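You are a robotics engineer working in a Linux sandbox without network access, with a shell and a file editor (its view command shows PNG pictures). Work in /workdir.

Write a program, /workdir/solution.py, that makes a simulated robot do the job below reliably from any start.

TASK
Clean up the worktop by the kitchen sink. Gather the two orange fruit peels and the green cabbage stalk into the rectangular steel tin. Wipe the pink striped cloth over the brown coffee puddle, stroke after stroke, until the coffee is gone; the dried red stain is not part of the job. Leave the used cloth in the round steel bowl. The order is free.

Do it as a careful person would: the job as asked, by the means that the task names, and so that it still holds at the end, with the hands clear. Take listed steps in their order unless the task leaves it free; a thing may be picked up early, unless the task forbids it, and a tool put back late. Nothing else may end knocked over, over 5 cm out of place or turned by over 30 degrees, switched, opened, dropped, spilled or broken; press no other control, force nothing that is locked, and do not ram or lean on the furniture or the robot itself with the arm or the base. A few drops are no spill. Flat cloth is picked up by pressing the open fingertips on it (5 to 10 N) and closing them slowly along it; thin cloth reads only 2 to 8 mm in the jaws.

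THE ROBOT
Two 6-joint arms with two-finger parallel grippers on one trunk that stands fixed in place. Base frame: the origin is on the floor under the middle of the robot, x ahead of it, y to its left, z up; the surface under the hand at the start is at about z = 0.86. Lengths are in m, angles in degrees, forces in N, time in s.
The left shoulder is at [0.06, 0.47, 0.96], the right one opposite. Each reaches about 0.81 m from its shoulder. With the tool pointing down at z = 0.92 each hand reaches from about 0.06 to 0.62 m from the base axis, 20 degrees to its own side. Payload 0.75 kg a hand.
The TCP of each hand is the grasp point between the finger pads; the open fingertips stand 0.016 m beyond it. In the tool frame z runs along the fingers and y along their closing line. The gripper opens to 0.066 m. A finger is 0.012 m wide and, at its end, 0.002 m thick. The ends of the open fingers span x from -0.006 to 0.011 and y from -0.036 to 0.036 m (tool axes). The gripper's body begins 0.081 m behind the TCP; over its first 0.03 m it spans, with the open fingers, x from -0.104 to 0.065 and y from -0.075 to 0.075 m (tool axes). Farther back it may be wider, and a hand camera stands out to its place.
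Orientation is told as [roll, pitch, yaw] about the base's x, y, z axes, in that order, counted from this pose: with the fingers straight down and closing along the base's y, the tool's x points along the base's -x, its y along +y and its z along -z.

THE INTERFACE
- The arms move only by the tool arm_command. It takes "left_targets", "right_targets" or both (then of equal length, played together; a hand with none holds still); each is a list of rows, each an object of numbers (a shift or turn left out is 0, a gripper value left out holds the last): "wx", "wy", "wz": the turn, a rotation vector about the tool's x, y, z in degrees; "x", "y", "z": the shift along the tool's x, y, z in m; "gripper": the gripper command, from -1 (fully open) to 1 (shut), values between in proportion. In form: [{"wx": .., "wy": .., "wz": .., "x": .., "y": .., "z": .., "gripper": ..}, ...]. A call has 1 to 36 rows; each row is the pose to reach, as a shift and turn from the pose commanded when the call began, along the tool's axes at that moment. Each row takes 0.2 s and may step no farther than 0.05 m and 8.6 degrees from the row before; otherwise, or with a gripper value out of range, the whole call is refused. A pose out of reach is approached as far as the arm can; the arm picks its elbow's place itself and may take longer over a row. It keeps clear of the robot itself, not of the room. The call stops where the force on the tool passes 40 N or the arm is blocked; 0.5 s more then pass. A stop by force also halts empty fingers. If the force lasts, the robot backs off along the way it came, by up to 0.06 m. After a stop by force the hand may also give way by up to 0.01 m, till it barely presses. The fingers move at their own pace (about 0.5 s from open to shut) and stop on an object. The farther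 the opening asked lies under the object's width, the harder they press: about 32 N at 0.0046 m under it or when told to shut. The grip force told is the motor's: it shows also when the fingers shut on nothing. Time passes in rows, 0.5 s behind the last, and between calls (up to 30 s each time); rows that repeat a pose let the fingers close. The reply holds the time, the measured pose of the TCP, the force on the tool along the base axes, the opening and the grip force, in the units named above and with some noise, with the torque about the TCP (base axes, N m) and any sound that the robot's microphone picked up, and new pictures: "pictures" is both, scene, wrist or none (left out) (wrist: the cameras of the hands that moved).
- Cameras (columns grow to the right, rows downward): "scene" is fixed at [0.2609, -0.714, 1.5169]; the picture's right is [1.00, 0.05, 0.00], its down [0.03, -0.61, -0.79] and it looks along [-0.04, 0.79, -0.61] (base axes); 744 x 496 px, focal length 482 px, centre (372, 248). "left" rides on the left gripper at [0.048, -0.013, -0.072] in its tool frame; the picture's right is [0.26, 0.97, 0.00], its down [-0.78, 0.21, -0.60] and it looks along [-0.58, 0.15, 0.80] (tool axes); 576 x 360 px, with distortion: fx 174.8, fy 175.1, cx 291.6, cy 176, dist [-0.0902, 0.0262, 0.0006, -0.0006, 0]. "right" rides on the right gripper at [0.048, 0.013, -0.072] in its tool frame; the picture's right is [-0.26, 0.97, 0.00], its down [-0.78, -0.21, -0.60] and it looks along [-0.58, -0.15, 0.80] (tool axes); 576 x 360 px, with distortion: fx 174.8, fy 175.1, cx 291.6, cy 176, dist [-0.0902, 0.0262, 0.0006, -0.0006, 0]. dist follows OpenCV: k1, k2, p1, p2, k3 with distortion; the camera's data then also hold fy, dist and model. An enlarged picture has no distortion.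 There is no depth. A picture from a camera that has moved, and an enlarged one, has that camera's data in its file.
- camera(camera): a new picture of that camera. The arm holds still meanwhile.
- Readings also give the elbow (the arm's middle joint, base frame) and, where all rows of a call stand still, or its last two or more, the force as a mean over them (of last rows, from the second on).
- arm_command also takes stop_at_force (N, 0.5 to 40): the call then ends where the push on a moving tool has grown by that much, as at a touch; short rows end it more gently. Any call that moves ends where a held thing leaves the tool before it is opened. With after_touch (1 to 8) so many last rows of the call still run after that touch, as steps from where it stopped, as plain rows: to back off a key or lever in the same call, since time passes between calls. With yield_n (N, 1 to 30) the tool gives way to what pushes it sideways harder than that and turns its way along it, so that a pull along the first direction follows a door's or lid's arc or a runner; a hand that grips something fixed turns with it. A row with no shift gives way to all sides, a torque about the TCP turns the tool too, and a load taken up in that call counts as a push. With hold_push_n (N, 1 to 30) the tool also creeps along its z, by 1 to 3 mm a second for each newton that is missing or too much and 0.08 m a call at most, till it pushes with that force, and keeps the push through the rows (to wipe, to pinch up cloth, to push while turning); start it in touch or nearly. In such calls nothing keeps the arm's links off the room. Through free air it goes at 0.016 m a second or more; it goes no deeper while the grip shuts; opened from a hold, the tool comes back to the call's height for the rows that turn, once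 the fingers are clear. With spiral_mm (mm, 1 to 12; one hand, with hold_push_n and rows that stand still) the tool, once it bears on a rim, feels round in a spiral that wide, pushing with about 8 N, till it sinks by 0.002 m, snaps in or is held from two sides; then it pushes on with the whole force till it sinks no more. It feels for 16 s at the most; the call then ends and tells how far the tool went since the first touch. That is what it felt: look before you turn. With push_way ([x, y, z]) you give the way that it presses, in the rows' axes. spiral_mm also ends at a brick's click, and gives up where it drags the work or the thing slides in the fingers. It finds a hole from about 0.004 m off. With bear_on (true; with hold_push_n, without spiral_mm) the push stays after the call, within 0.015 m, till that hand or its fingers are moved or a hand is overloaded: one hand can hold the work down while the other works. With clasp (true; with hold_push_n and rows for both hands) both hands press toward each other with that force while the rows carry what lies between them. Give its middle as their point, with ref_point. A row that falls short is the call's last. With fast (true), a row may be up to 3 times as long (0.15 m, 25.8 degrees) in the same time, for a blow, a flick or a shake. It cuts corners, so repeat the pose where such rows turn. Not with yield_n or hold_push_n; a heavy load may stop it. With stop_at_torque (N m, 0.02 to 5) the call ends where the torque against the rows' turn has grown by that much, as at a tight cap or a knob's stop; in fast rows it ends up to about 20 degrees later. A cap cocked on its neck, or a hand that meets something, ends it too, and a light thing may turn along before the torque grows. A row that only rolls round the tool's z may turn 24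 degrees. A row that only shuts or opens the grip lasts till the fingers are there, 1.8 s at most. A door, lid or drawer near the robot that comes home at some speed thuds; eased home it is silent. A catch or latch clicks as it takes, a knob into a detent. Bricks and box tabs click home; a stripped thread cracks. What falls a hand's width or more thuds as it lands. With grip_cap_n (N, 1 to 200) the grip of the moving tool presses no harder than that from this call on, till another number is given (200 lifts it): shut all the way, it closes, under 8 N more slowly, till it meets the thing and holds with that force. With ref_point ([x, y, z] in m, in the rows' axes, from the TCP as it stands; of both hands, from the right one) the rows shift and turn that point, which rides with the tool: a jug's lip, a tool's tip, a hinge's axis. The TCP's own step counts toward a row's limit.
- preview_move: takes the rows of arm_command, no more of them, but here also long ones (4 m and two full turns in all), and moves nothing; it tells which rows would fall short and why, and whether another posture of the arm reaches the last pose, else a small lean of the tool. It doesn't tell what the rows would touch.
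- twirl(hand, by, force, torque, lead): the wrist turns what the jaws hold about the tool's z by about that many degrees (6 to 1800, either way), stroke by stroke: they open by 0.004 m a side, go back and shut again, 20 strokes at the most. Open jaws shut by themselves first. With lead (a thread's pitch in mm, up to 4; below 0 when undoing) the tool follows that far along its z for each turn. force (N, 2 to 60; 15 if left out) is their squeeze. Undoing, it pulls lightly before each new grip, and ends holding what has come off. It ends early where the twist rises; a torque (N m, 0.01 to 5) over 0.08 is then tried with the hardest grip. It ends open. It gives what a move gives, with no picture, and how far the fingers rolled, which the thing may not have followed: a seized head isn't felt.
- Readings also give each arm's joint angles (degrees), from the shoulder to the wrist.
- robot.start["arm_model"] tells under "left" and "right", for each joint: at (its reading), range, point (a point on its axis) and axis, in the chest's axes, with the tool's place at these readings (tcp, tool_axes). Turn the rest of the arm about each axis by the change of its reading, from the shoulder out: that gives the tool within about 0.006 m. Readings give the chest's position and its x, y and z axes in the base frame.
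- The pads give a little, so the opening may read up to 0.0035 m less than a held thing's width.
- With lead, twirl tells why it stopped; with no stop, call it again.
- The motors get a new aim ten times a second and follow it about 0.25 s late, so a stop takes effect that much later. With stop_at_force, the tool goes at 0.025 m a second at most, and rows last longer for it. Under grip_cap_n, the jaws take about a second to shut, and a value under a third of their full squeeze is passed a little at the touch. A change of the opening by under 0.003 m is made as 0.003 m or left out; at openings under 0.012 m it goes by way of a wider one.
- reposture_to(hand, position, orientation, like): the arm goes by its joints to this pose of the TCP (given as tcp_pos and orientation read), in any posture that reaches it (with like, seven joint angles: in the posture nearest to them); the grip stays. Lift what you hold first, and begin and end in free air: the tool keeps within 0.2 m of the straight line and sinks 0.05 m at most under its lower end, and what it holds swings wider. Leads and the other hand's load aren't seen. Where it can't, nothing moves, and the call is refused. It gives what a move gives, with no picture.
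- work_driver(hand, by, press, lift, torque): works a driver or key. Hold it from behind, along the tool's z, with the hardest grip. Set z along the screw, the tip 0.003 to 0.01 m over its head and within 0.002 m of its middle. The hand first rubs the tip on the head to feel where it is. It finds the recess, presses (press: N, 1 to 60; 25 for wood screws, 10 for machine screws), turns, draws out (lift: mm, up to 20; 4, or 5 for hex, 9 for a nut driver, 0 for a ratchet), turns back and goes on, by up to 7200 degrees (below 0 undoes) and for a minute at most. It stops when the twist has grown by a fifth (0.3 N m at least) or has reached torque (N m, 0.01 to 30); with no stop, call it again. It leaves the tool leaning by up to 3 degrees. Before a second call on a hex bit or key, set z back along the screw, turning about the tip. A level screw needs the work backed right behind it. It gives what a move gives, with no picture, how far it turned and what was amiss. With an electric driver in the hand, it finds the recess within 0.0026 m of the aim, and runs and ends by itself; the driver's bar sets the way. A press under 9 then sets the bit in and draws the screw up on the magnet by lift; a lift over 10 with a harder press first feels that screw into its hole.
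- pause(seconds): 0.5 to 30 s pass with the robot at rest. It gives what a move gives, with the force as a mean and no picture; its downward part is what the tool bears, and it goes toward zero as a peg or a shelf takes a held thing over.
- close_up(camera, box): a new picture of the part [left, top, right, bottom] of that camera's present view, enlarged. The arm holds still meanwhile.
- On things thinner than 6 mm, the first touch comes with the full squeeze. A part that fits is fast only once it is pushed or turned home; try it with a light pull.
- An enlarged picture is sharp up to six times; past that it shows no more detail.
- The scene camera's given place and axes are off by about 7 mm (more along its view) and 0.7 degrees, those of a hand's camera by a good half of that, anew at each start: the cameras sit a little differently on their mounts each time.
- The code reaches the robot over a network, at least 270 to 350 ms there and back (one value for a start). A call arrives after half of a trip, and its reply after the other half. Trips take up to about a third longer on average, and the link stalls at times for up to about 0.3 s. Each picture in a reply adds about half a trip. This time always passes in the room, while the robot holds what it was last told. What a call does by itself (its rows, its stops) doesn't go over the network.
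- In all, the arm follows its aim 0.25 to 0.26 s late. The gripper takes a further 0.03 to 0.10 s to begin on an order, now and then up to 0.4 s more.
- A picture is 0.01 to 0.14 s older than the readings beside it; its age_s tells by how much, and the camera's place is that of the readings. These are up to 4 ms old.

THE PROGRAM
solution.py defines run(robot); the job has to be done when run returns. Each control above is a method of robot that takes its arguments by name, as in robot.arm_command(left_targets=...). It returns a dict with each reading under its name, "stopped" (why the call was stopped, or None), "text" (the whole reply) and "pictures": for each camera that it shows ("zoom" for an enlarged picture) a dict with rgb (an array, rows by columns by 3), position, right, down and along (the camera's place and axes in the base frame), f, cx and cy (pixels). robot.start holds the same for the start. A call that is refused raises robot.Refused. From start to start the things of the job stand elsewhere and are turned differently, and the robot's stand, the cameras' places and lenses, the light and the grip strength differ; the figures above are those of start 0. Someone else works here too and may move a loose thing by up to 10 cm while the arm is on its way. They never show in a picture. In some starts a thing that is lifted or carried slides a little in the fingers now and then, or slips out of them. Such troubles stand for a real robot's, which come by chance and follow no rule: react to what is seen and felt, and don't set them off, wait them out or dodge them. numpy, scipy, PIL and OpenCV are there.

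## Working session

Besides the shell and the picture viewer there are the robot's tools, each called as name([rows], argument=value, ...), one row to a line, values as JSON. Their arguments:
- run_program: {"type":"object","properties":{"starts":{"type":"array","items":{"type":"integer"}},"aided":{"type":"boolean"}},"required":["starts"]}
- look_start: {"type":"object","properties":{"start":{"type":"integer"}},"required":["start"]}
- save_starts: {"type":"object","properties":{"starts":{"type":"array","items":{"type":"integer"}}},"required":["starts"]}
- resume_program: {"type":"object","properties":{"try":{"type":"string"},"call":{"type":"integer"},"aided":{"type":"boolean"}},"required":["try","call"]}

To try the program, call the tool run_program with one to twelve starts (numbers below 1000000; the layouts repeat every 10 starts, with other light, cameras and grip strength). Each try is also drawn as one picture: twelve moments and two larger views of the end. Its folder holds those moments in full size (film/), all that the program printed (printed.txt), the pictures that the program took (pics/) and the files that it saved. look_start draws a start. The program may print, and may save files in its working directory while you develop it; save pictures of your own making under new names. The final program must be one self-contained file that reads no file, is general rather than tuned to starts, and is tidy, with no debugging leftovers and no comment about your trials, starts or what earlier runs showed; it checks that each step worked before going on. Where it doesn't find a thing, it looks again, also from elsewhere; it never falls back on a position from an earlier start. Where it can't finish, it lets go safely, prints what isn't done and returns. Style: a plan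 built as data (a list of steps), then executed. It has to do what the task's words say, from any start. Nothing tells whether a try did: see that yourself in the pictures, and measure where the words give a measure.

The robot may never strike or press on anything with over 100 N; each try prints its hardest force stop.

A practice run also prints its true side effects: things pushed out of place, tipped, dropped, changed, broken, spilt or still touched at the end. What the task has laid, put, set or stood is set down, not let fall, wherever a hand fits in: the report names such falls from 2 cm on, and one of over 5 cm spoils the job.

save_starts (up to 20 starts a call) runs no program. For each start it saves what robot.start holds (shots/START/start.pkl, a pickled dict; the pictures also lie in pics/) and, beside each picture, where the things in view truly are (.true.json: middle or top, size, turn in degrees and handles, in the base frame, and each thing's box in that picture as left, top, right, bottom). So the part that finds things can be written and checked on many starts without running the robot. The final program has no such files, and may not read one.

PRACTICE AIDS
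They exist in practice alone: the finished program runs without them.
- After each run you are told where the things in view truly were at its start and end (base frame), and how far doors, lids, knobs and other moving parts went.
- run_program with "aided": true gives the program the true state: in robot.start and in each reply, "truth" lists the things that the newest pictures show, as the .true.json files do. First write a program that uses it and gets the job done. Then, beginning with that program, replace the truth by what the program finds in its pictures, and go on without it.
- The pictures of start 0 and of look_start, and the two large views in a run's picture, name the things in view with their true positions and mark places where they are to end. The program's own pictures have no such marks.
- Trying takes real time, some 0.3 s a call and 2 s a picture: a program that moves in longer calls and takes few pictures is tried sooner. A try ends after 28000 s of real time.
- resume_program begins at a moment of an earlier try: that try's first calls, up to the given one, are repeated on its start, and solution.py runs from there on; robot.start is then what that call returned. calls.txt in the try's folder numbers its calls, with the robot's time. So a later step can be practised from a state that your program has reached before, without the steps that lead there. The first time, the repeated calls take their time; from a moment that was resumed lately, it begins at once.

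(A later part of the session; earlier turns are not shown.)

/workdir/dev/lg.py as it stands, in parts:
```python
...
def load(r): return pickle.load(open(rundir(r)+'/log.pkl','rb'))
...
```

run_program(starts=[51,55,56,57,59,50], aided=true)

```text
start 51: the program ran to its end; ended at 329 s after 138 calls; force stops 1, the hardest at 40 N; side effects: none; picture: runs/015_start51/film.png
truly, at the start (base frame, m): fruit peel middle [0.329, 0.049, 0.867], turned -90.0 degrees; steel loaf tin middle [0.394, 0.256, 0.89], turned -25.0 degrees; cabbage stalk middle [0.391, 0.057, 0.867], turned 88.0 degrees; fruit peel middle [0.439, 0.049, 0.867], turned -90.0 degrees; dish cloth middle [0.403, -0.253, 0.861], its own corners [[0.329, -0.173, 0.861], [0.324, -0.322, 0.862], [0.474, -0.33, 0.861], [0.478, -0.18, 0.862]], 100% lying open; scrap bowl middle [0.39, -0.08, 0.88], turned -90.0 degrees; UV steriliser start button middle [0.523, 0.11, 1.175], slid to -0.0 (shut 0.0, open 0.002); steriliser door middle [0.516, 0.226, 1.009], turned to 0.0 degrees (shut 0.0, open 100.0); food waste dryer start button middle [0.518, -0.28, 1.03], slid to -0.0 (shut 0.0, open 0.002); dishwasher program dial middle [0.306, -0.148, 0.737], turned to 0.0 degrees (shut 0.0, open 240.0); food waste dryer lid middle [0.648, -0.22, 1.124], turned to -0.0 degrees (shut 0.0, open 95.0); UV steriliser middle [0.665, 0.23, 1.035], turned -90.0 degrees; food waste dryer middle [0.65, -0.22, 0.97], turned -90.0 degrees
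truly, at the end (base frame, m): fruit peel middle [0.37, 0.221, 0.871], turned -26.0 degrees; steel loaf tin middle [0.392, 0.256, 0.89], turned -26.0 degrees; cabbage stalk middle [0.385, 0.252, 0.871], turned 169.0 degrees; fruit peel middle [0.354, 0.224, 0.893], turned -107.0 degrees; dish cloth middle [0.388, -0.076, 0.876], its own corners [[0.388, -0.016, 0.87], [0.336, -0.116, 0.873], [0.415, -0.118, 0.867], [0.428, -0.044, 0.869]], 38% lying open; scrap bowl middle [0.39, -0.08, 0.88], turned -90.0 degrees; food waste dryer start button middle [0.518, -0.28, 1.03], slid to -0.0 (shut 0.0, open 0.002); steriliser door middle [0.516, 0.226, 1.009], turned to 0.0 degrees (shut 0.0, open 100.0); dial middle [0.48, 0.53, 0.908], turned to 0.0 degrees (shut 0.0, open 355.0); UV steriliser start button middle [0.523, 0.11, 1.175], slid to -0.0 (shut 0.0, open 0.002); kitchen timer middle [0.48, 0.53, 0.877], turned -90.0 degrees; food waste dryer lid middle [0.648, -0.22, 1.124], turned to -0.0 degrees (shut 0.0, open 95.0); gas hob front left knob middle [0.415, 0.625, 0.88], turned to 0.0 degrees (shut 0.0, open 160.0); UV steriliser middle [0.665, 0.23, 1.035], turned -90.0 degrees; food waste dryer middle [0.65, -0.22, 0.97], turned -90.0 degrees; dishwasher program dial middle [0.306, -0.148, 0.737], turned to 0.0 degrees (shut 0.0, open 240.0)
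truly, parts that move: UV steriliser start button slides from 0 (shut) to 2 (open) mm: -0 at the start, -0 to -0 on the way, -0 at the end; steriliser door turns from 0 (shut) to 100 (open) degrees: 0 at the start, 0 to 0 on the way, 0 at the end; food waste dryer start button slides from 0 (shut) to 2 (open) mm: -0 at the start, -0 to -0 on the way, -0 at the end; dishwasher program dial turns from 0 (shut) to 240 (open) degrees: 0 at the start, 0 to 0 on the way, 0 at the end; food waste dryer lid turns from 0 (shut) to 95 (open) degrees: -0 at the start, -0 to -0 on the way, -0 at the end; dishwasher start button slides from 0 (shut) to 2 (open) mm: -0 at the start, -0 to -0 on the way, -0 at the end; dial turns from 0 (shut) to 355 (open) degrees: 0 at the start, 0 to 0 on the way, 0 at the end; cutlery drawer slides from 0 (shut) to 390 (open) mm: 0 at the start, 0 to 0 on the way, 0 at the end
gather the third scrap: the left hand was stopped: stopped in row 6 (left hand): the force on the tool passed its limit at 40 N (the readings are from after the stop); the commanded pose is now the measured one
leave the cloth in the bowl: the cloth did not go down into the bowl
All done.
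cpu 25 s

start 55: the program ran to its end; ended at 338 s after 151 calls; force stops 0; side effects: none; picture: runs/015_start55/film.png
truly, at the start (base frame, m): fruit peel middle [0.229, 0.099, 0.867], turned -90.0 degrees; steel loaf tin middle [0.27, 0.185, 0.89], turned -91.0 degrees; cabbage stalk middle [0.284, 0.104, 0.867], turned -90.0 degrees; fruit peel middle [0.352, 0.099, 0.867], turned -90.0 degrees; dish cloth middle [0.303, -0.203, 0.861], its own corners [[0.229, -0.123, 0.861], [0.224, -0.272, 0.862], [0.374, -0.28, 0.861], [0.378, -0.13, 0.862]], 100% lying open; scrap bowl middle [0.29, -0.03, 0.88], turned -90.0 degrees; food waste dryer start button middle [0.418, -0.23, 1.03], slid to -0.0 (shut 0.0, open 0.002); UV steriliser start button middle [0.424, 0.16, 1.175], slid to -0.0 (shut 0.0, open 0.002); steriliser door middle [0.416, 0.276, 1.009], turned to 0.0 degrees (shut 0.0, open 100.0); food waste dryer lid middle [0.548, -0.17, 1.124], turned to -0.0 degrees (shut 0.0, open 95.0); food waste dryer middle [0.55, -0.17, 0.97], turned -90.0 degrees; UV steriliser middle [0.565, 0.28, 1.035], turned -90.0 degrees; dishwasher program dial middle [0.206, -0.098, 0.737], turned to 0.0 degrees (shut 0.0, open 240.0)
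truly, at the end (base frame, m): fruit peel middle [0.229, 0.183, 0.871], turned -88.0 degrees; steel loaf tin middle [0.27, 0.185, 0.89], turned -91.0 degrees; cabbage stalk middle [0.296, 0.185, 0.871], turned -90.0 degrees; fruit peel middle [0.269, 0.182, 0.878], turned -90.0 degrees; dish cloth middle [0.285, -0.025, 0.877], its own corners [[0.269, 0.028, 0.867], [0.264, -0.06, 0.868], [0.305, -0.083, 0.867], [0.303, 0.028, 0.867]], 38% lying open; scrap bowl middle [0.29, -0.03, 0.88], turned -90.0 degrees; food waste dryer start button middle [0.418, -0.23, 1.03], slid to -0.0 (shut 0.0, open 0.002); steriliser door middle [0.416, 0.276, 1.009], turned to 0.0 degrees (shut 0.0, open 100.0); dial middle [0.38, 0.58, 0.908], turned to 0.0 degrees (shut 0.0, open 355.0); UV steriliser start button middle [0.424, 0.16, 1.175], slid to -0.0 (shut 0.0, open 0.002); kitchen timer middle [0.38, 0.58, 0.877], turned -90.0 degrees; food waste dryer lid middle [0.548, -0.17, 1.124], turned to -0.0 degrees (shut 0.0, open 95.0); pepper mill middle [0.5, 0.55, 0.95], turned -90.0 degrees; gas hob front left knob middle [0.315, 0.675, 0.88], turned to 0.0 degrees (shut 0.0, open 160.0); UV steriliser middle [0.565, 0.28, 1.035], turned -90.0 degrees; food waste dryer middle [0.55, -0.17, 0.97], turned -90.0 degrees
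truly, parts that move: food waste dryer start button slides from 0 (shut) to 2 (open) mm: -0 at the start, -0 to -0 on the way, -0 at the end; UV steriliser start button slides from 0 (shut) to 2 (open) mm: -0 at the start, -0 to -0 on the way, -0 at the end; steriliser door turns from 0 (shut) to 100 (open) degrees: 0 at the start, 0 to 0 on the way, 0 at the end; food waste dryer lid turns from 0 (shut) to 95 (open) degrees: -0 at the start, -0 to -0 on the way, -0 at the end; dishwasher program dial turns from 0 (shut) to 240 (open) degrees: 0 at the start, 0 to 0 on the way, 0 at the end; cutlery drawer slides from 0 (shut) to 390 (open) mm: 0 at the start, 0 to 0 on the way, 0 at the end; dial turns from 0 (shut) to 355 (open) degrees: 0 at the start, 0 to 0 on the way, 0 at the end; gas hob front left knob turns from 0 (shut) to 160 (open) degrees: 0 at the start, 0 to 0 on the way, 0 at the end
make sure that no scrap is left: the scrap is no longer where it was
make sure that no scrap is left: the scrap is no longer where it was
All done.
cpu 30 s

start 56: the program ran to its end; ended at 303 s after 129 calls; force stops 0; side effects: none; picture: runs/015_start56/film.png
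truly, at the start (base frame, m): fruit peel middle [0.279, 0.049, 0.867], turned -90.0 degrees; steel loaf tin middle [0.348, 0.246, 0.89], turned 41.0 degrees; cabbage stalk middle [0.334, 0.054, 0.867], turned -90.0 degrees; fruit peel middle [0.401, 0.043, 0.867], turned -31.0 degrees; dish cloth middle [0.353, -0.253, 0.861], its own corners [[0.279, -0.173, 0.861], [0.274, -0.322, 0.862], [0.424, -0.33, 0.861], [0.428, -0.18, 0.862]], 100% lying open; scrap bowl middle [0.359, -0.086, 0.88], turned -6.0 degrees; food waste dryer start button middle [0.468, -0.28, 1.03], slid to -0.0 (shut 0.0, open 0.002); UV steriliser start button middle [0.473, 0.11, 1.175], slid to -0.0 (shut 0.0, open 0.002); steriliser door middle [0.466, 0.226, 1.009], turned to 0.0 degrees (shut 0.0, open 100.0); food waste dryer lid middle [0.598, -0.22, 1.124], turned to -0.0 degrees (shut 0.0, open 95.0); food waste dryer middle [0.6, -0.22, 0.97], turned -90.0 degrees; dishwasher program dial middle [0.256, -0.148, 0.737], turned to 0.0 degrees (shut 0.0, open 240.0); UV steriliser middle [0.615, 0.23, 1.035], turned -90.0 degrees
truly, at the end (base frame, m): fruit peel middle [0.326, 0.273, 0.871], turned 28.0 degrees; steel loaf tin middle [0.348, 0.246, 0.89], turned 41.0 degrees; cabbage stalk middle [0.376, 0.219, 0.871], turned -138.0 degrees; fruit peel middle [0.353, 0.246, 0.871], turned -136.0 degrees; dish cloth middle [0.357, -0.084, 0.876], its own corners [[0.385, -0.027, 0.868], [0.348, -0.087, 0.867], [0.365, -0.134, 0.868], [0.39, -0.038, 0.867]], 29% lying open; scrap bowl middle [0.359, -0.086, 0.88], turned -5.0 degrees; food waste dryer start button middle [0.468, -0.28, 1.03], slid to -0.0 (shut 0.0, open 0.002); steriliser door middle [0.466, 0.226, 1.009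], turned to 0.0 degrees (shut 0.0, open 100.0); dial middle [0.43, 0.53, 0.908], turned to 0.0 degrees (shut 0.0, open 355.0); UV steriliser start button middle [0.473, 0.11, 1.175], slid to -0.0 (shut 0.0, open 0.002); kitchen timer middle [0.43, 0.53, 0.877], turned -90.0 degrees; food waste dryer lid middle [0.598, -0.22, 1.124], turned to -0.0 degrees (shut 0.0, open 95.0); pepper mill middle [0.55, 0.5, 0.95], turned -90.0 degrees; gas hob front left knob middle [0.365, 0.625, 0.88], turned to 0.0 degrees (shut 0.0, open 160.0); UV steriliser middle [0.615, 0.23, 1.035], turned -90.0 degrees; food waste dryer middle [0.6, -0.22, 0.97], turned -90.0 degrees
truly, parts that move: food waste dryer start button slides from 0 (shut) to 2 (open) mm: -0 at the start, -0 to -0 on the way, -0 at the end; UV steriliser start button slides from 0 (shut) to 2 (open) mm: -0 at the start, -0 to -0 on the way, -0 at the end; steriliser door turns from 0 (shut) to 100 (open) degrees: 0 at the start, 0 to 0 on the way, 0 at the end; food waste dryer lid turns from 0 (shut) to 95 (open) degrees: -0 at the start, -0 to -0 on the way, -0 at the end; dishwasher program dial turns from 0 (shut) to 240 (open) degrees: 0 at the start, 0 to 0 on the way, 0 at the end; dial turns from 0 (shut) to 355 (open) degrees: 0 at the start, 0 to 0 on the way, 0 at the end; cutlery drawer slides from 0 (shut) to 390 (open) mm: 0 at the start, 0 to 0 on the way, 0 at the end; utensil drawer slides from 0 (shut) to 390 (open) mm: 0 at the start, 0 to 0 on the way, 0 at the end
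All done.
cpu 18 s

start 57: the program ran to its end; ended at 300 s after 127 calls; force stops 0; side effects: none; picture: runs/015_start57/film.png
truly, at the start (base frame, m): fruit peel middle [0.276, 0.143, 0.867], turned -136.0 degrees; steel loaf tin middle [0.308, 0.278, 0.89], turned 27.0 degrees; cabbage stalk middle [0.284, 0.054, 0.867], turned -90.0 degrees; fruit peel middle [0.348, 0.074, 0.867], turned -21.0 degrees; dish cloth middle [0.303, -0.253, 0.861], its own corners [[0.229, -0.173, 0.861], [0.224, -0.322, 0.862], [0.374, -0.33, 0.861], [0.378, -0.18, 0.862]], 100% lying open; scrap bowl middle [0.29, -0.08, 0.88], turned -90.0 degrees; food waste dryer start button middle [0.418, -0.28, 1.03], slid to -0.0 (shut 0.0, open 0.002); UV steriliser start button middle [0.423, 0.11, 1.175], slid to -0.0 (shut 0.0, open 0.002); steriliser door middle [0.416, 0.226, 1.009], turned to 0.0 degrees (shut 0.0, open 100.0); food waste dryer lid middle [0.548, -0.22, 1.124], turned to -0.0 degrees (shut 0.0, open 95.0); food waste dryer middle [0.55, -0.22, 0.97], turned -90.0 degrees; UV steriliser middle [0.565, 0.23, 1.035], turned -90.0 degrees
truly, at the end (base frame, m): fruit peel middle [0.292, 0.309, 0.871], turned 23.0 degrees; steel loaf tin middle [0.308, 0.278, 0.89], turned 27.0 degrees; cabbage stalk middle [0.319, 0.25, 0.871], turned -157.0 degrees; fruit peel middle [0.303, 0.277, 0.871], turned -156.0 degrees; dish cloth middle [0.268, -0.074, 0.876], its own corners [[0.308, -0.021, 0.867], [0.261, -0.063, 0.867], [0.282, -0.125, 0.867], [0.29, -0.024, 0.867]], 29% lying open; scrap bowl middle [0.29, -0.08, 0.88], turned -90.0 degrees; food waste dryer start button middle [0.418, -0.28, 1.03], slid to -0.0 (shut 0.0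, open 0.002); steriliser door middle [0.416, 0.226, 1.009], turned to 0.0 degrees (shut 0.0, open 100.0); dial middle [0.38, 0.53, 0.908], turned to 0.0 degrees (shut 0.0, open 355.0); UV steriliser start button middle [0.423, 0.11, 1.175], slid to -0.0 (shut 0.0, open 0.002); kitchen timer middle [0.38, 0.53, 0.877], turned -90.0 degrees; food waste dryer lid middle [0.548, -0.22, 1.124], turned to -0.0 degrees (shut 0.0, open 95.0); pepper mill middle [0.5, 0.5, 0.95], turned -90.0 degrees; gas hob front left knob middle [0.315, 0.625, 0.88], turned to 0.0 degrees (shut 0.0, open 160.0); food waste dryer middle [0.55, -0.22, 0.97], turned -90.0 degrees; UV steriliser middle [0.565, 0.23, 1.035], turned -90.0 degrees
truly, parts that move: food waste dryer start button slides from 0 (shut) to 2 (open) mm: -0 at the start, -0 to -0 on the way, -0 at the end; UV steriliser start button slides from 0 (shut) to 2 (open) mm: -0 at the start, -0 to -0 on the way, -0 at the end; steriliser door turns from 0 (shut) to 100 (open) degrees: 0 at the start, 0 to 0 on the way, 0 at the end; food waste dryer lid turns from 0 (shut) to 95 (open) degrees: -0 at the start, -0 to -0 on the way, -0 at the end; dishwasher program dial turns from 0 (shut) to 240 (open) degrees: 0 at the start, 0 to 0 on the way, 0 at the end; dial turns from 0 (shut) to 355 (open) degrees: 0 at the start, 0 to 0 on the way, 0 at the end; cutlery drawer slides from 0 (shut) to 390 (open) mm: 0 at the start, 0 to 0 on the way, 0 at the end; gas hob front left knob turns from 0 (shut) to 160 (open) degrees: 0 at the start, 0 to 0 on the way, 0 at the end
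All done.
cpu 18 s

start 59: the program ran to its end; ended at 385 s after 174 calls; force stops 0; side effects: none; picture: runs/015_start59/film.png
truly, at the start (base frame, m): fruit peel middle [0.279, 0.149, 0.867], turned -90.0 degrees; steel loaf tin middle [0.375, 0.377, 0.89], turned 145.0 degrees; cabbage stalk middle [0.412, 0.243, 0.867], turned 48.0 degrees; fruit peel middle [0.302, 0.243, 0.867], turned 143.0 degrees; dish cloth middle [0.353, -0.153, 0.861], its own corners [[0.279, -0.073, 0.861], [0.274, -0.222, 0.862], [0.424, -0.23, 0.861], [0.428, -0.08, 0.862]], 100% lying open; scrap bowl middle [0.34, 0.02, 0.88], turned -90.0 degrees; UV steriliser start button middle [0.473, 0.21, 1.175], slid to -0.0 (shut 0.0, open 0.002); steriliser door middle [0.466, 0.326, 1.009], turned to 0.0 degrees (shut 0.0, open 100.0); food waste dryer start button middle [0.468, -0.18, 1.03], slid to -0.0 (shut 0.0, open 0.002); steel cup middle [0.65, -0.53, 1.249], turned -90.0 degrees; UV steriliser middle [0.615, 0.33, 1.035], turned -90.0 degrees; plastic tumbler middle [0.65, -0.628, 1.278], turned -90.0 degrees; steel flask middle [0.375, -0.588, 0.766], turned -90.0 degrees; food waste dryer lid middle [0.598, -0.12, 1.124], turned to -0.0 degrees (shut 0.0, open 95.0); left drip tray middle [0.693, -0.672, 1.183], slid to 0.0 (shut 0.0, open 0.19); dishwasher program dial middle [0.256, -0.048, 0.737], turned to 0.0 degrees (shut 0.0, open 240.0)
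truly, at the end (base frame, m): fruit peel middle [0.361, 0.358, 0.871], turned -36.0 degrees; steel loaf tin middle [0.375, 0.377, 0.89], turned 145.0 degrees; cabbage stalk middle [0.387, 0.386, 0.871], turned -59.0 degrees; fruit peel middle [0.356, 0.359, 0.885], turned 135.0 degrees; dish cloth middle [0.364, 0.024, 0.876], its own corners [[0.334, 0.077, 0.867], [0.341, 0.011, 0.867], [0.391, -0.026, 0.887], [0.383, 0.058, 0.867]], 24% lying open; scrap bowl middle [0.34, 0.02, 0.88], turned -90.0 degrees; food waste dryer start button middle [0.468, -0.18, 1.03], slid to -0.0 (shut 0.0, open 0.002); steriliser door middle [0.466, 0.326, 1.009], turned to 0.0 degrees (shut 0.0, open 100.0); dial middle [0.43, 0.63, 0.908], turned to 0.0 degrees (shut 0.0, open 355.0); kitchen timer middle [0.43, 0.63, 0.877], turned -90.0 degrees; food waste dryer lid middle [0.598, -0.12, 1.124], turned to -0.0 degrees (shut 0.0, open 95.0); pepper mill middle [0.55, 0.6, 0.95], turned -90.0 degrees; gas hob front left knob middle [0.365, 0.725, 0.88], turned to 0.0 degrees (shut 0.0, open 160.0); food waste dryer middle [0.6, -0.12, 0.97], turned -90.0 degrees; dishwasher start button middle [0.265, -0.326, 0.731], slid to -0.0 (shut 0.0, open 0.002); UV steriliser middle [0.615, 0.33, 1.035], turned -90.0 degrees
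truly, parts that move: UV steriliser start button slides from 0 (shut) to 2 (open) mm: -0 at the start, -0 to -0 on the way, -0 at the end; steriliser door turns from 0 (shut) to 100 (open) degrees: 0 at the start, 0 to 0 on the way, 0 at the end; food waste dryer start button slides from 0 (shut) to 2 (open) mm: -0 at the start, -0 to -0 on the way, -0 at the end; food waste dryer lid turns from 0 (shut) to 95 (open) degrees: -0 at the start, -0 to -0 on the way, -0 at the end; left drip tray slides from 0 (shut) to 190 (open) mm: 0 at the start, 0 to 0 on the way, 0 at the end; dishwasher program dial turns from 0 (shut) to 240 (open) degrees: 0 at the start, 0 to 0 on the way, 0 at the end; dial turns from 0 (shut) to 355 (open) degrees: 0 at the start, 0 to 0 on the way, 0 at the end; cutlery drawer slides from 0 (shut) to 390 (open) mm: 0 at the start, 0 to 0 on the way, 0 at the end
wipe the coffee up: the fingers did not catch the cloth
leave the cloth in the bowl: the cloth did not go down into the bowl
leave the cloth in the bowl: the cloth did not go down into the bowl
All done.
cpu 23 s

start 50: the program ran to its end; ended at 348 s after 144 calls; force stops 0; side effects: none; picture: runs/015_start50/film.png
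truly, at the start (base frame, m): fruit peel middle [0.274, 0.105, 0.867], turned -106.0 degrees; steel loaf tin middle [0.374, 0.268, 0.89], turned 46.0 degrees; cabbage stalk middle [0.334, 0.104, 0.867], turned -90.0 degrees; fruit peel middle [0.403, 0.114, 0.867], turned -63.0 degrees; dish cloth middle [0.353, -0.203, 0.861], its own corners [[0.279, -0.123, 0.861], [0.274, -0.272, 0.862], [0.424, -0.28, 0.861], [0.428, -0.13, 0.862]], 100% lying open; scrap bowl middle [0.34, -0.03, 0.88], turned -90.0 degrees; UV steriliser start button middle [0.474, 0.16, 1.175], slid to -0.0 (shut 0.0, open 0.002); food waste dryer start button middle [0.468, -0.23, 1.03], slid to -0.0 (shut 0.0, open 0.002); steriliser door middle [0.466, 0.276, 1.009], turned to 0.0 degrees (shut 0.0, open 100.0); food waste dryer lid middle [0.598, -0.17, 1.124], turned to -0.0 degrees (shut 0.0, open 95.0); dishwasher program dial middle [0.256, -0.098, 0.737], turned to 0.0 degrees (shut 0.0, open 240.0); food waste dryer middle [0.6, -0.17, 0.97], turned -90.0 degrees; UV steriliser middle [0.615, 0.28, 1.035], turned -90.0 degrees
truly, at the end (base frame, m): fruit peel middle [0.33, 0.312, 0.871], turned -139.0 degrees; steel loaf tin middle [0.37, 0.272, 0.89], turned 45.0 degrees; cabbage stalk middle [0.355, 0.282, 0.871], turned -130.0 degrees; fruit peel middle [0.363, 0.278, 0.885], turned -130.0 degrees; dish cloth middle [0.341, -0.026, 0.876], its own corners [[0.305, 0.03, 0.873], [0.294, -0.035, 0.867], [0.353, -0.087, 0.868], [0.338, 0.025, 0.867]], 33% lying open; scrap bowl middle [0.34, -0.03, 0.88], turned -90.0 degrees; food waste dryer start button middle [0.468, -0.23, 1.03], slid to -0.0 (shut 0.0, open 0.002); steriliser door middle [0.466, 0.276, 1.009],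 turned to 0.0 degrees (shut 0.0, open 100.0); dial middle [0.43, 0.58, 0.908], turned to 0.0 degrees (shut 0.0, open 355.0); UV steriliser start button middle [0.474, 0.16, 1.175], slid to -0.0 (shut 0.0, open 0.002); kitchen timer middle [0.43, 0.58, 0.877], turned -90.0 degrees; food waste dryer lid middle [0.598, -0.17, 1.124], turned to -0.0 degrees (shut 0.0, open 95.0); gas hob front left knob middle [0.365, 0.675, 0.88], turned to 0.0 degrees (shut 0.0, open 160.0); food waste dryer middle [0.6, -0.17, 0.97], turned -90.0 degrees; UV steriliser middle [0.615, 0.28, 1.035], turned -90.0 degrees; gas hob back left knob middle [0.485, 0.675, 0.88], turned to 0.0 degrees (shut 0.0, open 160.0)
truly, parts that move: UV steriliser start button slides from 0 (shut) to 2 (open) mm: -0 at the start, -0 to -0 on the way, -0 at the end; food waste dryer start button slides from 0 (shut) to 2 (open) mm: -0 at the start, -0 to -0 on the way, -0 at the end; steriliser door turns from 0 (shut) to 100 (open) degrees: 0 at the start, 0 to 0 on the way, 0 at the end; food waste dryer lid turns from 0 (shut) to 95 (open) degrees: -0 at the start, -0 to -0 on the way, -0 at the end; dishwasher program dial turns from 0 (shut) to 240 (open) degrees: 0 at the start, 0 to 0 on the way, 0 at the end; dial turns from 0 (shut) to 355 (open) degrees: 0 at the start, 0 to 0 on the way, 0 at the end; cutlery drawer slides from 0 (shut) to 390 (open) mm: 0 at the start, 0 to 0 on the way, 0 at the end; utensil drawer slides from 0 (shut) to 390 (open) mm: 0 at the start, 0 to 0 on the way, 0 at the end
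All done.
cpu 20 s
```

```bash
cd /workdir; python dev/lg.py 015_start51 40 140
```

```text
40 l grip/press_on (387,50,879) (2,1,-91) F (0,-1,8) g49.9/1 
41 l grip/set_gap (387,51,878) (2,2,-91) F (-9,12,2) g29.9/5 
       touch miss -1.5 offsets [ 0.9  0.2  0.2 -2.3  0.1  1.3] -0.2
42 l gather_scrap/pick (385,53,888) (2,3,-90) F (-8,11,-6) g29.9/4 
43 l gather_scrap/pick (381,46,990) (2,2,-90) F (-9,14,-9) g29.9/4 
44 PIC12 gather_scrap/deposit TRUE p(374,223,871)-31.0 T(394,256,890)-25.0 s(384,51,979)89.0^1 p(439,49,867)-90.0 C(403,-253,861) B(390,-80,880)-90.0
       best_aim (384,276,882) -26,0,0 c164.3 t74.2
48 PIC13 deposit/follow_tin TRUE p(374,223,871)-31.0 T(394,256,890)-25.0 s(382,278,1019)152.0^4 p(439,49,867)-90.0 C(403,-253,861) B(390,-80,880)-90.0
       find_tin (383,258)63° s0.40
49 l gather_scrap/deposit (387,274,974) (-2,-2,-26) F (2,0,7) g29.7/4 
50 PIC14 deposit/follow_tin TRUE p(374,223,871)-31.0 T(394,256,890)-25.0 s(385,278,962)151.0^5 p(439,49,867)-90.0 C(403,-253,861) B(390,-80,880)-90.0
       find_tin (380,249)63° s0.35
51 l settle/follow (382,263,963) (-2,0,-27) F (1,0,7) g29.7/4 
52 l deposit/sink (383,261,885) (-2,0,-27) F (7,-4,5) g26.5/5 row 20 (left hand): the held thing left the tool
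53 l deposit/set_gap (383,261,885) (-2,-1,-27) F (6,-3,2) g38.4/0 
54 l gather_scrap/deposit (382,261,986) (-2,1,-27) F (1,1,-10) g38.4/0 
56 PIC15 scraps_in_sight/look_from TRUE p(374,223,871)-31.0 T(393,256,890)-25.0 s(383,263,888)173.0^66 p(439,49,867)-90.0 C(403,-253,861) B(390,-80,880)-90.0
       find_door [0.508 0.064]
       find_tin (382,261)64° s0.59
       find_bowl (375,-88)0° s0.32
       find_scraps p(433,48)90° s0.94
       best_grasp (422,45,878) -94,8,3 c55.9 t1.7
60 PIC16 come_down_on/sight 
       find_scraps p(438,48)88° s0.98
61 l come_down_on/follow (425,42,881) (0,7,-96) F (-13,15,-4) g66.0/0 row 6 (left hand): the force on the tool passed its limit at 40 N (the readings are from after the stop)
62 l attempt/withdraw (424,38,931) (0,7,-96) F (2,-1,0) g66.0/0 
66 PIC17 scraps_in_sight/look_from 
       find_door [0.51  0.064]
       find_tin (383,261)65° s0.57
       find_bowl (375,-89)9° s0.30
       find_scraps p(434,47)88° s0.94
       best_grasp (433,47,880) 84,-10,-7 c51.9 t0.2
69 PIC18 come_down_on/sight 
       find_scraps p(438,45)-83° s0.98
70 l come_down_on/follow (431,41,883) (-4,-10,83) F (25,-32,0) g51.1/0 
71 PIC19 come_down_on/sight 
       find_scraps p(437,56)-71° s0.96
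72 l settle/follow (432,54,890) (-4,-9,83) F (23,-31,0) g51.1/0 
73 l settle/follow (432,52,906) (-5,-8,83) F (24,-30,1) g51.1/0 
74 l grip/sink (438,56,881) (-6,-7,83) F (1,-1,1) g51.3/0 row 12 (left hand): force
75 l grip/sink (438,56,884) (-6,-7,84) F (-17,21,-4) g51.1/0 row 3 (left hand): force
76 l grip/set_gap (438,56,886) (-6,-7,84) F (4,-3,4) g29.7/5 
       touch miss 2.7 offsets [ 0.8  0.7 -0.4 -2.2  0.2  1.3] 0.2
77 l gather_scrap/pick (434,56,902) (-5,-8,84) F (-11,16,-6) g29.7/5 
78 l gather_scrap/pick (423,43,980) (-6,-7,84) F (-10,15,-3) g29.4/4 
79 PIC20 gather_scrap/deposit TRUE p(374,223,871)-31.0 T(393,256,890)-25.0 s(383,263,888)173.0^66 p(426,36,962)-89.0^4 C(403,-253,861) B(390,-80,880)-90.0
       best_aim (390,257,898) -25,-10,0 c351.5 t0.0
84 PIC21 deposit/follow_tin TRUE p(374,223,871)-31.0 T(393,256,890)-25.0 s(383,263,888)173.0^66 p(380,263,1012)162.0^3 C(403,-253,861) B(390,-80,880)-90.0
       find_tin (386,256)64° s0.55
85 l gather_scrap/deposit (391,253,975) (-2,-12,-25) F (1,-1,8) g28.5/4 
86 PIC22 deposit/follow_tin TRUE p(374,223,871)-31.0 T(393,256,890)-25.0 s(383,263,888)173.0^66 p(383,258,953)161.0^5 C(403,-253,861) B(390,-80,880)-90.0
       find_tin (383,257)64° s0.46
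87 l settle/follow (389,253,961) (-2,-10,-26) F (1,-1,7) g28.5/4 
88 l deposit/sink (390,250,908) (-2,-11,-26) F (3,-2,1) g13.1/0 row 15 (left hand): the held thing left the tool
89 l deposit/set_gap (391,251,908) (-2,-11,-26) F (-1,2,-2) g38.4/0 
90 l gather_scrap/deposit (390,251,985) (-2,-9,-26) F (1,0,-10) g38.4/0 
92 PIC23 scraps_in_sight/look_from TRUE p(370,221,871)-26.0 T(392,256,890)-26.0 s(385,252,871)169.0 p(354,224,893)-107.0^90 C(403,-253,861) B(390,-80,880)-90.0
       find_door [0.508 0.062]
       find_tin (382,259)65° s0.56
       find_bowl (376,-89)0° s0.32
       find_scraps 
94 PIC24 scraps_in_sight/look_from 
       find_door [0.512 0.056]
       find_tin (383,256)63° s0.61
       find_bowl (369,-68)-4° s0.23
       find_scraps 
96 PIC25 scraps_in_sight/look_from 
       find_door [0.51  0.062]
       find_tin (390,275)64° s0.42
       find_bowl (378,-92)-5° s0.36
       find_scraps 
98 PIC26 scraps_in_sight/look_from 
       find_door None
       find_tin (383,255)63° s0.59
       find_bowl (428,244)-6° s0.23
       find_scraps 
101 PIC27 search/look_from 
       find_patch [('array', (903, 2), array([ 0.39893245, -0.42142423])), np.float64(0.0)]
103 PIC28 search/look_from 
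       find_patch [('array', (5751, 2), array([ 0.4055879 , -0.25473776])), np.float64(0.0)]
       best_aim (406,-255,878) -90,0,0 c0.0 t0.0
105 r wipe/pinch_cloth (410,-252,919) (1,-2,-88) F (3,1,6) g66.0/0 
106 PIC29 wipe/pinch_cloth 
       find_patch [('array', (5033, 2), array([ 0.40187324, -0.25131169])), np.float64(0.2745625841184388)]
107 r pinch_cloth/sink (407,-255,877) (0,-1,-88) F (0,1,-1) g66.0/0 row 13 (right hand): force
108 r pinch_cloth/sink (405,-256,877) (0,-2,-88) F (-3,-2,-1) g66.0/0 row 4 (right hand): force
109 r wipe/pinch_cloth (408,-254,877) (1,-1,-88) F (-3,-1,12) g2.3/24 
       best_aim (397,-323,878) -90,0,0 c0.0 t0.0
       best_aim (397,-523,878) -90,0,0 c0.0 t0.0
       best_aim (397,-323,878) -90,0,0 c0.0 t0.0
       best_aim (374,-323,878) -90,0,0 c0.0 t0.0
       best_aim (374,-523,878) -90,0,0 c0.0 t0.0
       best_aim (374,-323,878) -90,0,0 c0.0 t0.0
       best_aim (410,-323,878) -90,0,0 c80.0 t13.8
       best_aim (420,-523,878) -90,0,0 c0.0 t0.0
       best_aim (410,-323,878) -90,0,0 c80.0 t13.8
110 r stroke/follow (397,-330,877) (1,-2,-88) F (-10,-9,11) g2.3/24 
111 r stroke/follow (372,-323,877) (1,-2,-88) F (-8,-10,11) g2.3/24 
112 r stroke/follow (410,-324,877) (1,-2,-88) F (-9,-9,10) g2.3/24 
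113 r stroke/follow (395,-323,877) (1,-2,-88) F (-10,-9,10) g2.3/24 
114 r stroke/follow (373,-323,877) (1,-2,-88) F (-9,-10,11) g2.3/24 
115 r stroke/follow (409,-324,877) (1,-2,-88) F (-10,-8,10) g2.3/24 
118 PIC30 coffee_left/look_aside TRUE p(370,221,871)-26.0 T(392,256,890)-26.0 s(385,252,871)169.0 p(354,224,893)-107.0^90 C(372,-250,1020) B(390,-80,880)-90.0
       coffee_film []
119 PIC31 lower_into_bowl/look_aside 
       find_bowl (391,-84)-5° s0.45
       best_aim (391,-84,878) -90,0,0 c0.0 t0.0
121 PIC32 lay_cloth/lower_into_bowl TRUE p(370,221,871)-26.0 T(392,256,890)-26.0 s(385,252,871)169.0 p(354,224,893)-107.0^90 C(391,-83,1007) B(390,-80,880)-90.0
       find_bowl (392,-81)2° s0.44
       best_aim (392,-81,878) -90,0,0 c0.0 t0.0
122 r lay_cloth/lower_into_bowl (389,-76,991) (1,-1,-89) F (2,2,6) g2.3/24 
123 PIC33 lay_cloth/lower_into_bowl TRUE p(370,221,871)-26.0 T(392,256,890)-26.0 s(385,252,871)169.0 p(354,224,893)-107.0^90 C(390,-72,951) B(390,-80,880)-90.0
       find_bowl (392,-79)-1° s0.41
124 r lower_into_bowl/sink (389,-78,982) (1,-2,-89) F (-13,-16,-8) g2.3/24 row 4 (right hand): force
125 r lower_into_bowl/sink (388,-78,982) (0,-2,-89) F (-9,-10,-5) g2.3/24 row 2 (right hand): force
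127 PIC34 lower_into_bowl/look_aside TRUE p(370,221,871)-26.0 T(392,256,890)-26.0 s(385,252,871)169.0 p(354,224,893)-107.0^90 C(374,-233,1014) B(390,-80,880)-90.0
       find_bowl (391,-84)-2° s0.46
       best_aim (391,-84,878) -90,0,0 c0.0 t0.0
129 PIC35 lay_cloth/lower_into_bowl TRUE p(370,221,871)-26.0 T(392,256,890)-26.0 s(385,252,871)169.0 p(354,224,893)-107.0^90 C(391,-85,999) B(390,-80,880)-90.0
       find_bowl (392,-81)-5° s0.45
       best_aim (392,-81,878) -90,0,0 c0.0 t0.0
130 r lay_cloth/lower_into_bowl (389,-81,994) (1,-1,-89) F (4,4,7) g2.3/24 
131 PIC36 lay_cloth/lower_into_bowl TRUE p(370,221,871)-26.0 T(392,256,890)-26.0 s(385,252,871)169.0 p(354,224,893)-107.0^90 C(391,-76,954) B(390,-80,880)-90.0
       find_bowl (392,-80)-9° s0.42
132 r lower_into_bowl/sink (389,-78,901) (0,-1,-88) F (3,5,6) g2.3/24 
133 r lower_into_bowl/sink (390,-80,889) (1,-2,-88) F (3,4,7) g2.3/25 
134 r lower_into_bowl/set_gap (390,-81,887) (1,-2,-88) F (0,0,4) g40.3/0 
135 r lay_cloth/lower_into_bowl (390,-82,985) (-1,-4,-88) F (-4,-4,-9) g40.3/0 
137 PIC37 cloth_is_in_bowl/look_from TRUE p(370,221,871)-26.0 T(392,256,890)-26.0 s(385,252,871)169.0 p(354,224,893)-107.0^90 C(388,-76,876) B(390,-80,880)-90.0
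       find_bowl (389,-83)8° s0.32
       lies_in_bowl True
```

View /workdir/runs/015_start51/film.png

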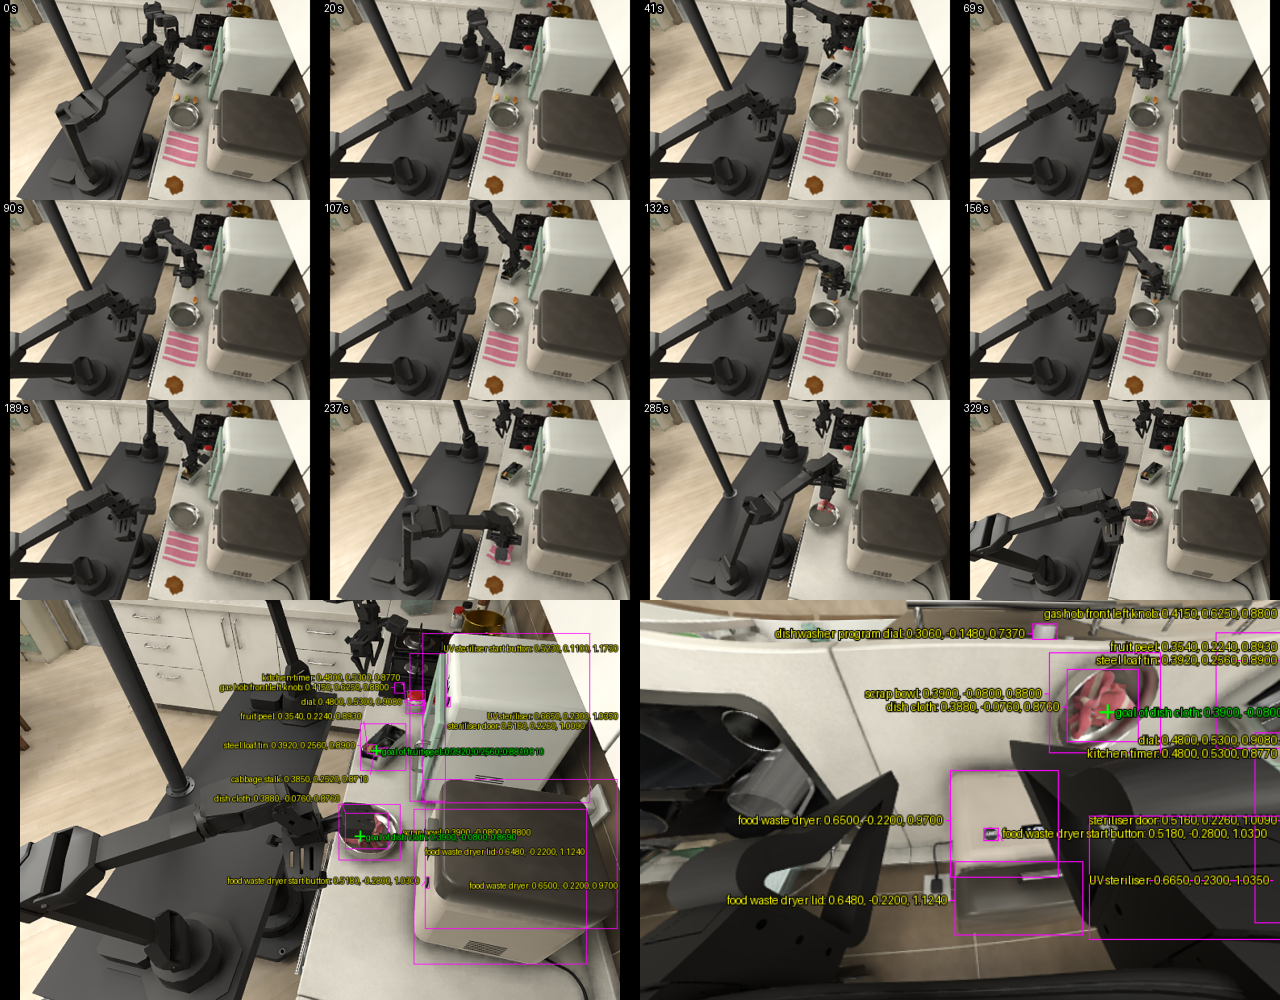

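```bash
cd /workdir && python dev/lg.py 015_start51 56 76 all; python - <<'E'
import sys; sys.path.insert(0,'dev')
import lg, numpy as np
L=[e for e in lg.load('015_start51') if e[0] not in('note','start')]
for k in (57,58,59,61,62,67,68,70,72,73,74,75,124,125):
    n,st,kw,o=L[k-1]
    h='left' if 'left_targets' in kw else 'right'
    r=kw[h+'_targets']
    print(k,len(r),{a:round(b,3) for a,b in r[-1].items()},o[h+'_joint angles'],o[h+'_elbow'],o['time'])
print(L[60][3]['text'])
E
```

```text
56 PIC15 scraps_in_sight/look_from TRUE p(374,223,871)-31.0 T(393,256,890)-25.0 s(383,263,888)173.0^66 p(439,49,867)-90.0 C(403,-253,861) B(390,-80,880)-90.0
       find_door [0.508 0.064]
       find_tin (382,261)64° s0.59
       find_bowl (375,-88)0° s0.32
       find_scraps p(433,48)90° s0.94
       best_grasp (422,45,878) -94,8,3 c55.9 t1.7
57 l travel/travel (347,28,988) (2,6,-94) F (-16,28,-10) g66.0/0 
58 l travel/travel (386,28,984) (1,6,-95) F (-8,11,-2) g66.0/0 
59 l travel/travel (420,38,958) (2,6,-95) F (-2,2,4) g66.0/0 
60 PIC16 come_down_on/sight 
       find_scraps p(438,48)88° s0.98
61 l come_down_on/follow (425,42,881) (0,7,-96) F (-13,15,-4) g66.0/0 row 6 (left hand): the force on the tool passed its limit at 40 N (the readings are from after the stop)
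62 l attempt/withdraw (424,38,931) (0,7,-96) F (2,-1,0) g66.0/0 
63 l travel/travel (423,39,923) (0,8,-96) F (2,-1,-6) g66.0/0 
64 l travel/travel (352,29,984) (0,7,-96) F (20,-32,8) g66.0/0 
65 l travel/travel (315,84,1112) (-2,-11,-15) F (7,-10,0) g66.0/0 
66 PIC17 scraps_in_sight/look_from 
       find_door [0.51  0.064]
       find_tin (383,261)65° s0.57
       find_bowl (375,-89)9° s0.30
       find_scraps p(434,47)88° s0.94
       best_grasp (433,47,880) 84,-10,-7 c51.9 t0.2
67 l travel/travel (402,36,1022) (-6,-7,71) F (-6,7,-1) g51.1/0 
68 l travel/travel (425,38,955) (-5,-8,82) F (-13,16,-3) g51.1/0 
69 PIC18 come_down_on/sight 
       find_scraps p(438,45)-83° s0.98
70 l come_down_on/follow (431,41,883) (-4,-10,83) F (25,-32,0) g51.1/0 
71 PIC19 come_down_on/sight 
       find_scraps p(437,56)-71° s0.96
72 l settle/follow (432,54,890) (-4,-9,83) F (23,-31,0) g51.1/0 
73 l settle/follow (432,52,906) (-5,-8,83) F (24,-30,1) g51.1/0 
74 l grip/sink (438,56,881) (-6,-7,83) F (1,-1,1) g51.3/0 row 12 (left hand): force
75 l grip/sink (438,56,884) (-6,-7,84) F (-17,21,-4) g51.1/0 row 3 (left hand): force
76 l grip/set_gap (438,56,886) (-6,-7,84) F (4,-3,4) g29.7/5 
       touch miss 2.7 offsets [ 0.8  0.7 -0.4 -2.2  0.2  1.3] 0.2
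57 14 {'x': -0.011, 'y': -0.036, 'z': 0.147, 'wx': 1.678, 'wy': 17.005, 'wz': 80.54, 'gripper': -1.0} [58.9, 41.7, 0.0, 40.3, -5.0, 102.1, -36.6] [0.1862, 0.261, 1.1441] 123.9
58 4 {'x': 0.009, 'y': 0.068, 'z': 0.003, 'wx': 0.088, 'wy': -0.144, 'wz': 0.307, 'gripper': -1.0} [55.4, 55.0, 0.0, 15.5, -5.7, 113.4, -42.0] [0.2192, 0.2388, 1.0831] 125.3
59 2 {'x': 0.007, 'y': 0.03, 'z': 0.031, 'wx': -0.16, 'wy': -0.464, 'wz': -0.086, 'gripper': -1.0} [52.1, 59.1, 0.0, 12.7, -5.7, 111.5, -44.8] [0.2369, 0.2431, 1.063] 126.6
61 6 {'x': -0.001, 'y': 0.005, 'z': 0.054, 'wx': 0.0, 'wy': -0.061, 'wz': 0.363} [51.3, 55.0, 0.0, 35.6, -5.1, 94.5, -44.8] [0.235, 0.2521, 1.0831] 129.6
62 11 {'x': -0.004, 'y': -0.003, 'z': -0.107, 'wx': 0.0, 'wy': 0.0, 'wz': 0.0} [51.6, 62.2, 0.0, 12.0, -5.4, 110.6, -45.8] [0.2419, 0.24, 1.0471] 131.7
67 17 {'x': -0.089, 'y': -0.02, 'z': 0.145, 'wx': -13.968, 'wy': -4.155, 'wz': -96.558, 'gripper': -0.515} [55.1, 51.7, 0.0, 14.7, -9.9, 112.1, 121.8] [0.2159, 0.247, 1.0991] 147.8
68 4 {'x': 0.001, 'y': -0.014, 'z': 0.068, 'wx': -2.67, 'wy': -2.655, 'wz': -11.183, 'gripper': -0.515} [53.1, 56.9, 0.0, 18.1, -9.9, 107.3, 132.5] [0.23, 0.243, 1.0739] 149.6
70 6 {'x': 0.003, 'y': -0.004, 'z': 0.05, 'wx': 0.011, 'wy': 0.324, 'wz': -0.226} [52.5, 56.2, 0.0, 33.4, -9.7, 95.1, 134.2] [0.2321, 0.2459, 1.077] 152.3
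72 9 {'x': -0.015, 'y': -0.001, 'z': -0.02, 'wx': 1.347, 'wy': 2.084, 'wz': -0.809} [51.6, 51.0, 0.0, 42.0, -9.2, 90.7, 134.1] [0.2281, 0.2579, 1.103] 156.0
73 9 {'x': -0.001, 'y': -0.002, 'z': -0.016, 'wx': 1.199, 'wy': 1.094, 'wz': -0.778} [51.6, 49.2, 0.0, 42.3, -9.2, 90.5, 134.7] [0.225, 0.2609, 1.1111] 158.7
74 12 {'x': -0.002, 'y': -0.001, 'z': 0.045, 'wx': -0.061, 'wy': -0.07, 'wz': 0.062} [50.9, 48.4, 0.0, 48.6, -9.2, 83.7, 134.9] [0.2261, 0.265, 1.115] 162.0
75 5 {'x': -0.001, 'y': 0.001, 'z': 0.019, 'wx': -0.851, 'wy': -1.013, 'wz': -0.169} [50.9, 48.4, 0.0, 48.0, -9.2, 84.4, 134.9] [0.2261, 0.265, 1.115] 163.3
124 24 {'x': -0.002, 'y': -0.001, 'z': 0.095, 'wx': 0.151, 'wy': -0.501, 'wz': -0.484} [50.7, 33.4, 0.0, 56.0, -1.5, 91.5, 139.3] [0.196, -0.304, 1.1779] 290.8
125 24 {'x': -0.0, 'y': 0.0, 'z': 0.093, 'wx': -0.129, 'wy': 0.06, 'wz': -0.465} [50.7, 33.4, 0.0, 55.9, -1.5, 91.6, 139.3] [0.196, -0.304, 1.1779] 292.1
time: 129.6
left_tcp_pos: [0.4253, 0.0424, 0.8814]
left_orientation: [0.0, 7.2, -95.9]
left_contact_force: [-13.4, 15.3, -4.2]
left_torque: [-0.25, -0.34, -0.03]
left_finger_gap: 0.066
left_grasp_force: 0.0
left_joint angles: [51.3, 55.0, 0.0, 35.6, -5.1, 94.5, -44.8]
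left_elbow: [0.235, 0.2521, 1.0831]
right_tcp_pos: [0.2383, -0.3514, 1.1196]
right_orientation: [-1.9, -15.3, 17.0]
right_contact_force: [-0.4, -0.5, 1.4]
right_torque: [-0.03, 0.01, 0.0]
right_finger_gap: 0.066
right_grasp_force: 0.0
right_joint angles: [40.9, -35.1, 0.0, 111.1, -7.8, 90.8, 23.0]
right_elbow: [-0.034, -0.5508, 1.2399]
left joints allow a turn about the tool's z of: [130.0, -220.0]
chest position: [-0.0002, -0.0001, 0.96]
chest axes: [[1.0, 0.0, 0.0], [0.0, 1.0, 0.0], [0.0, 0.0, 1.0]]
stops so far: 1, the hardest at 40 N
stopped in row 6 (left hand): the force on the tool passed its limit at 40 N (the readings are from after the stop); the commanded pose is now the measured one
```

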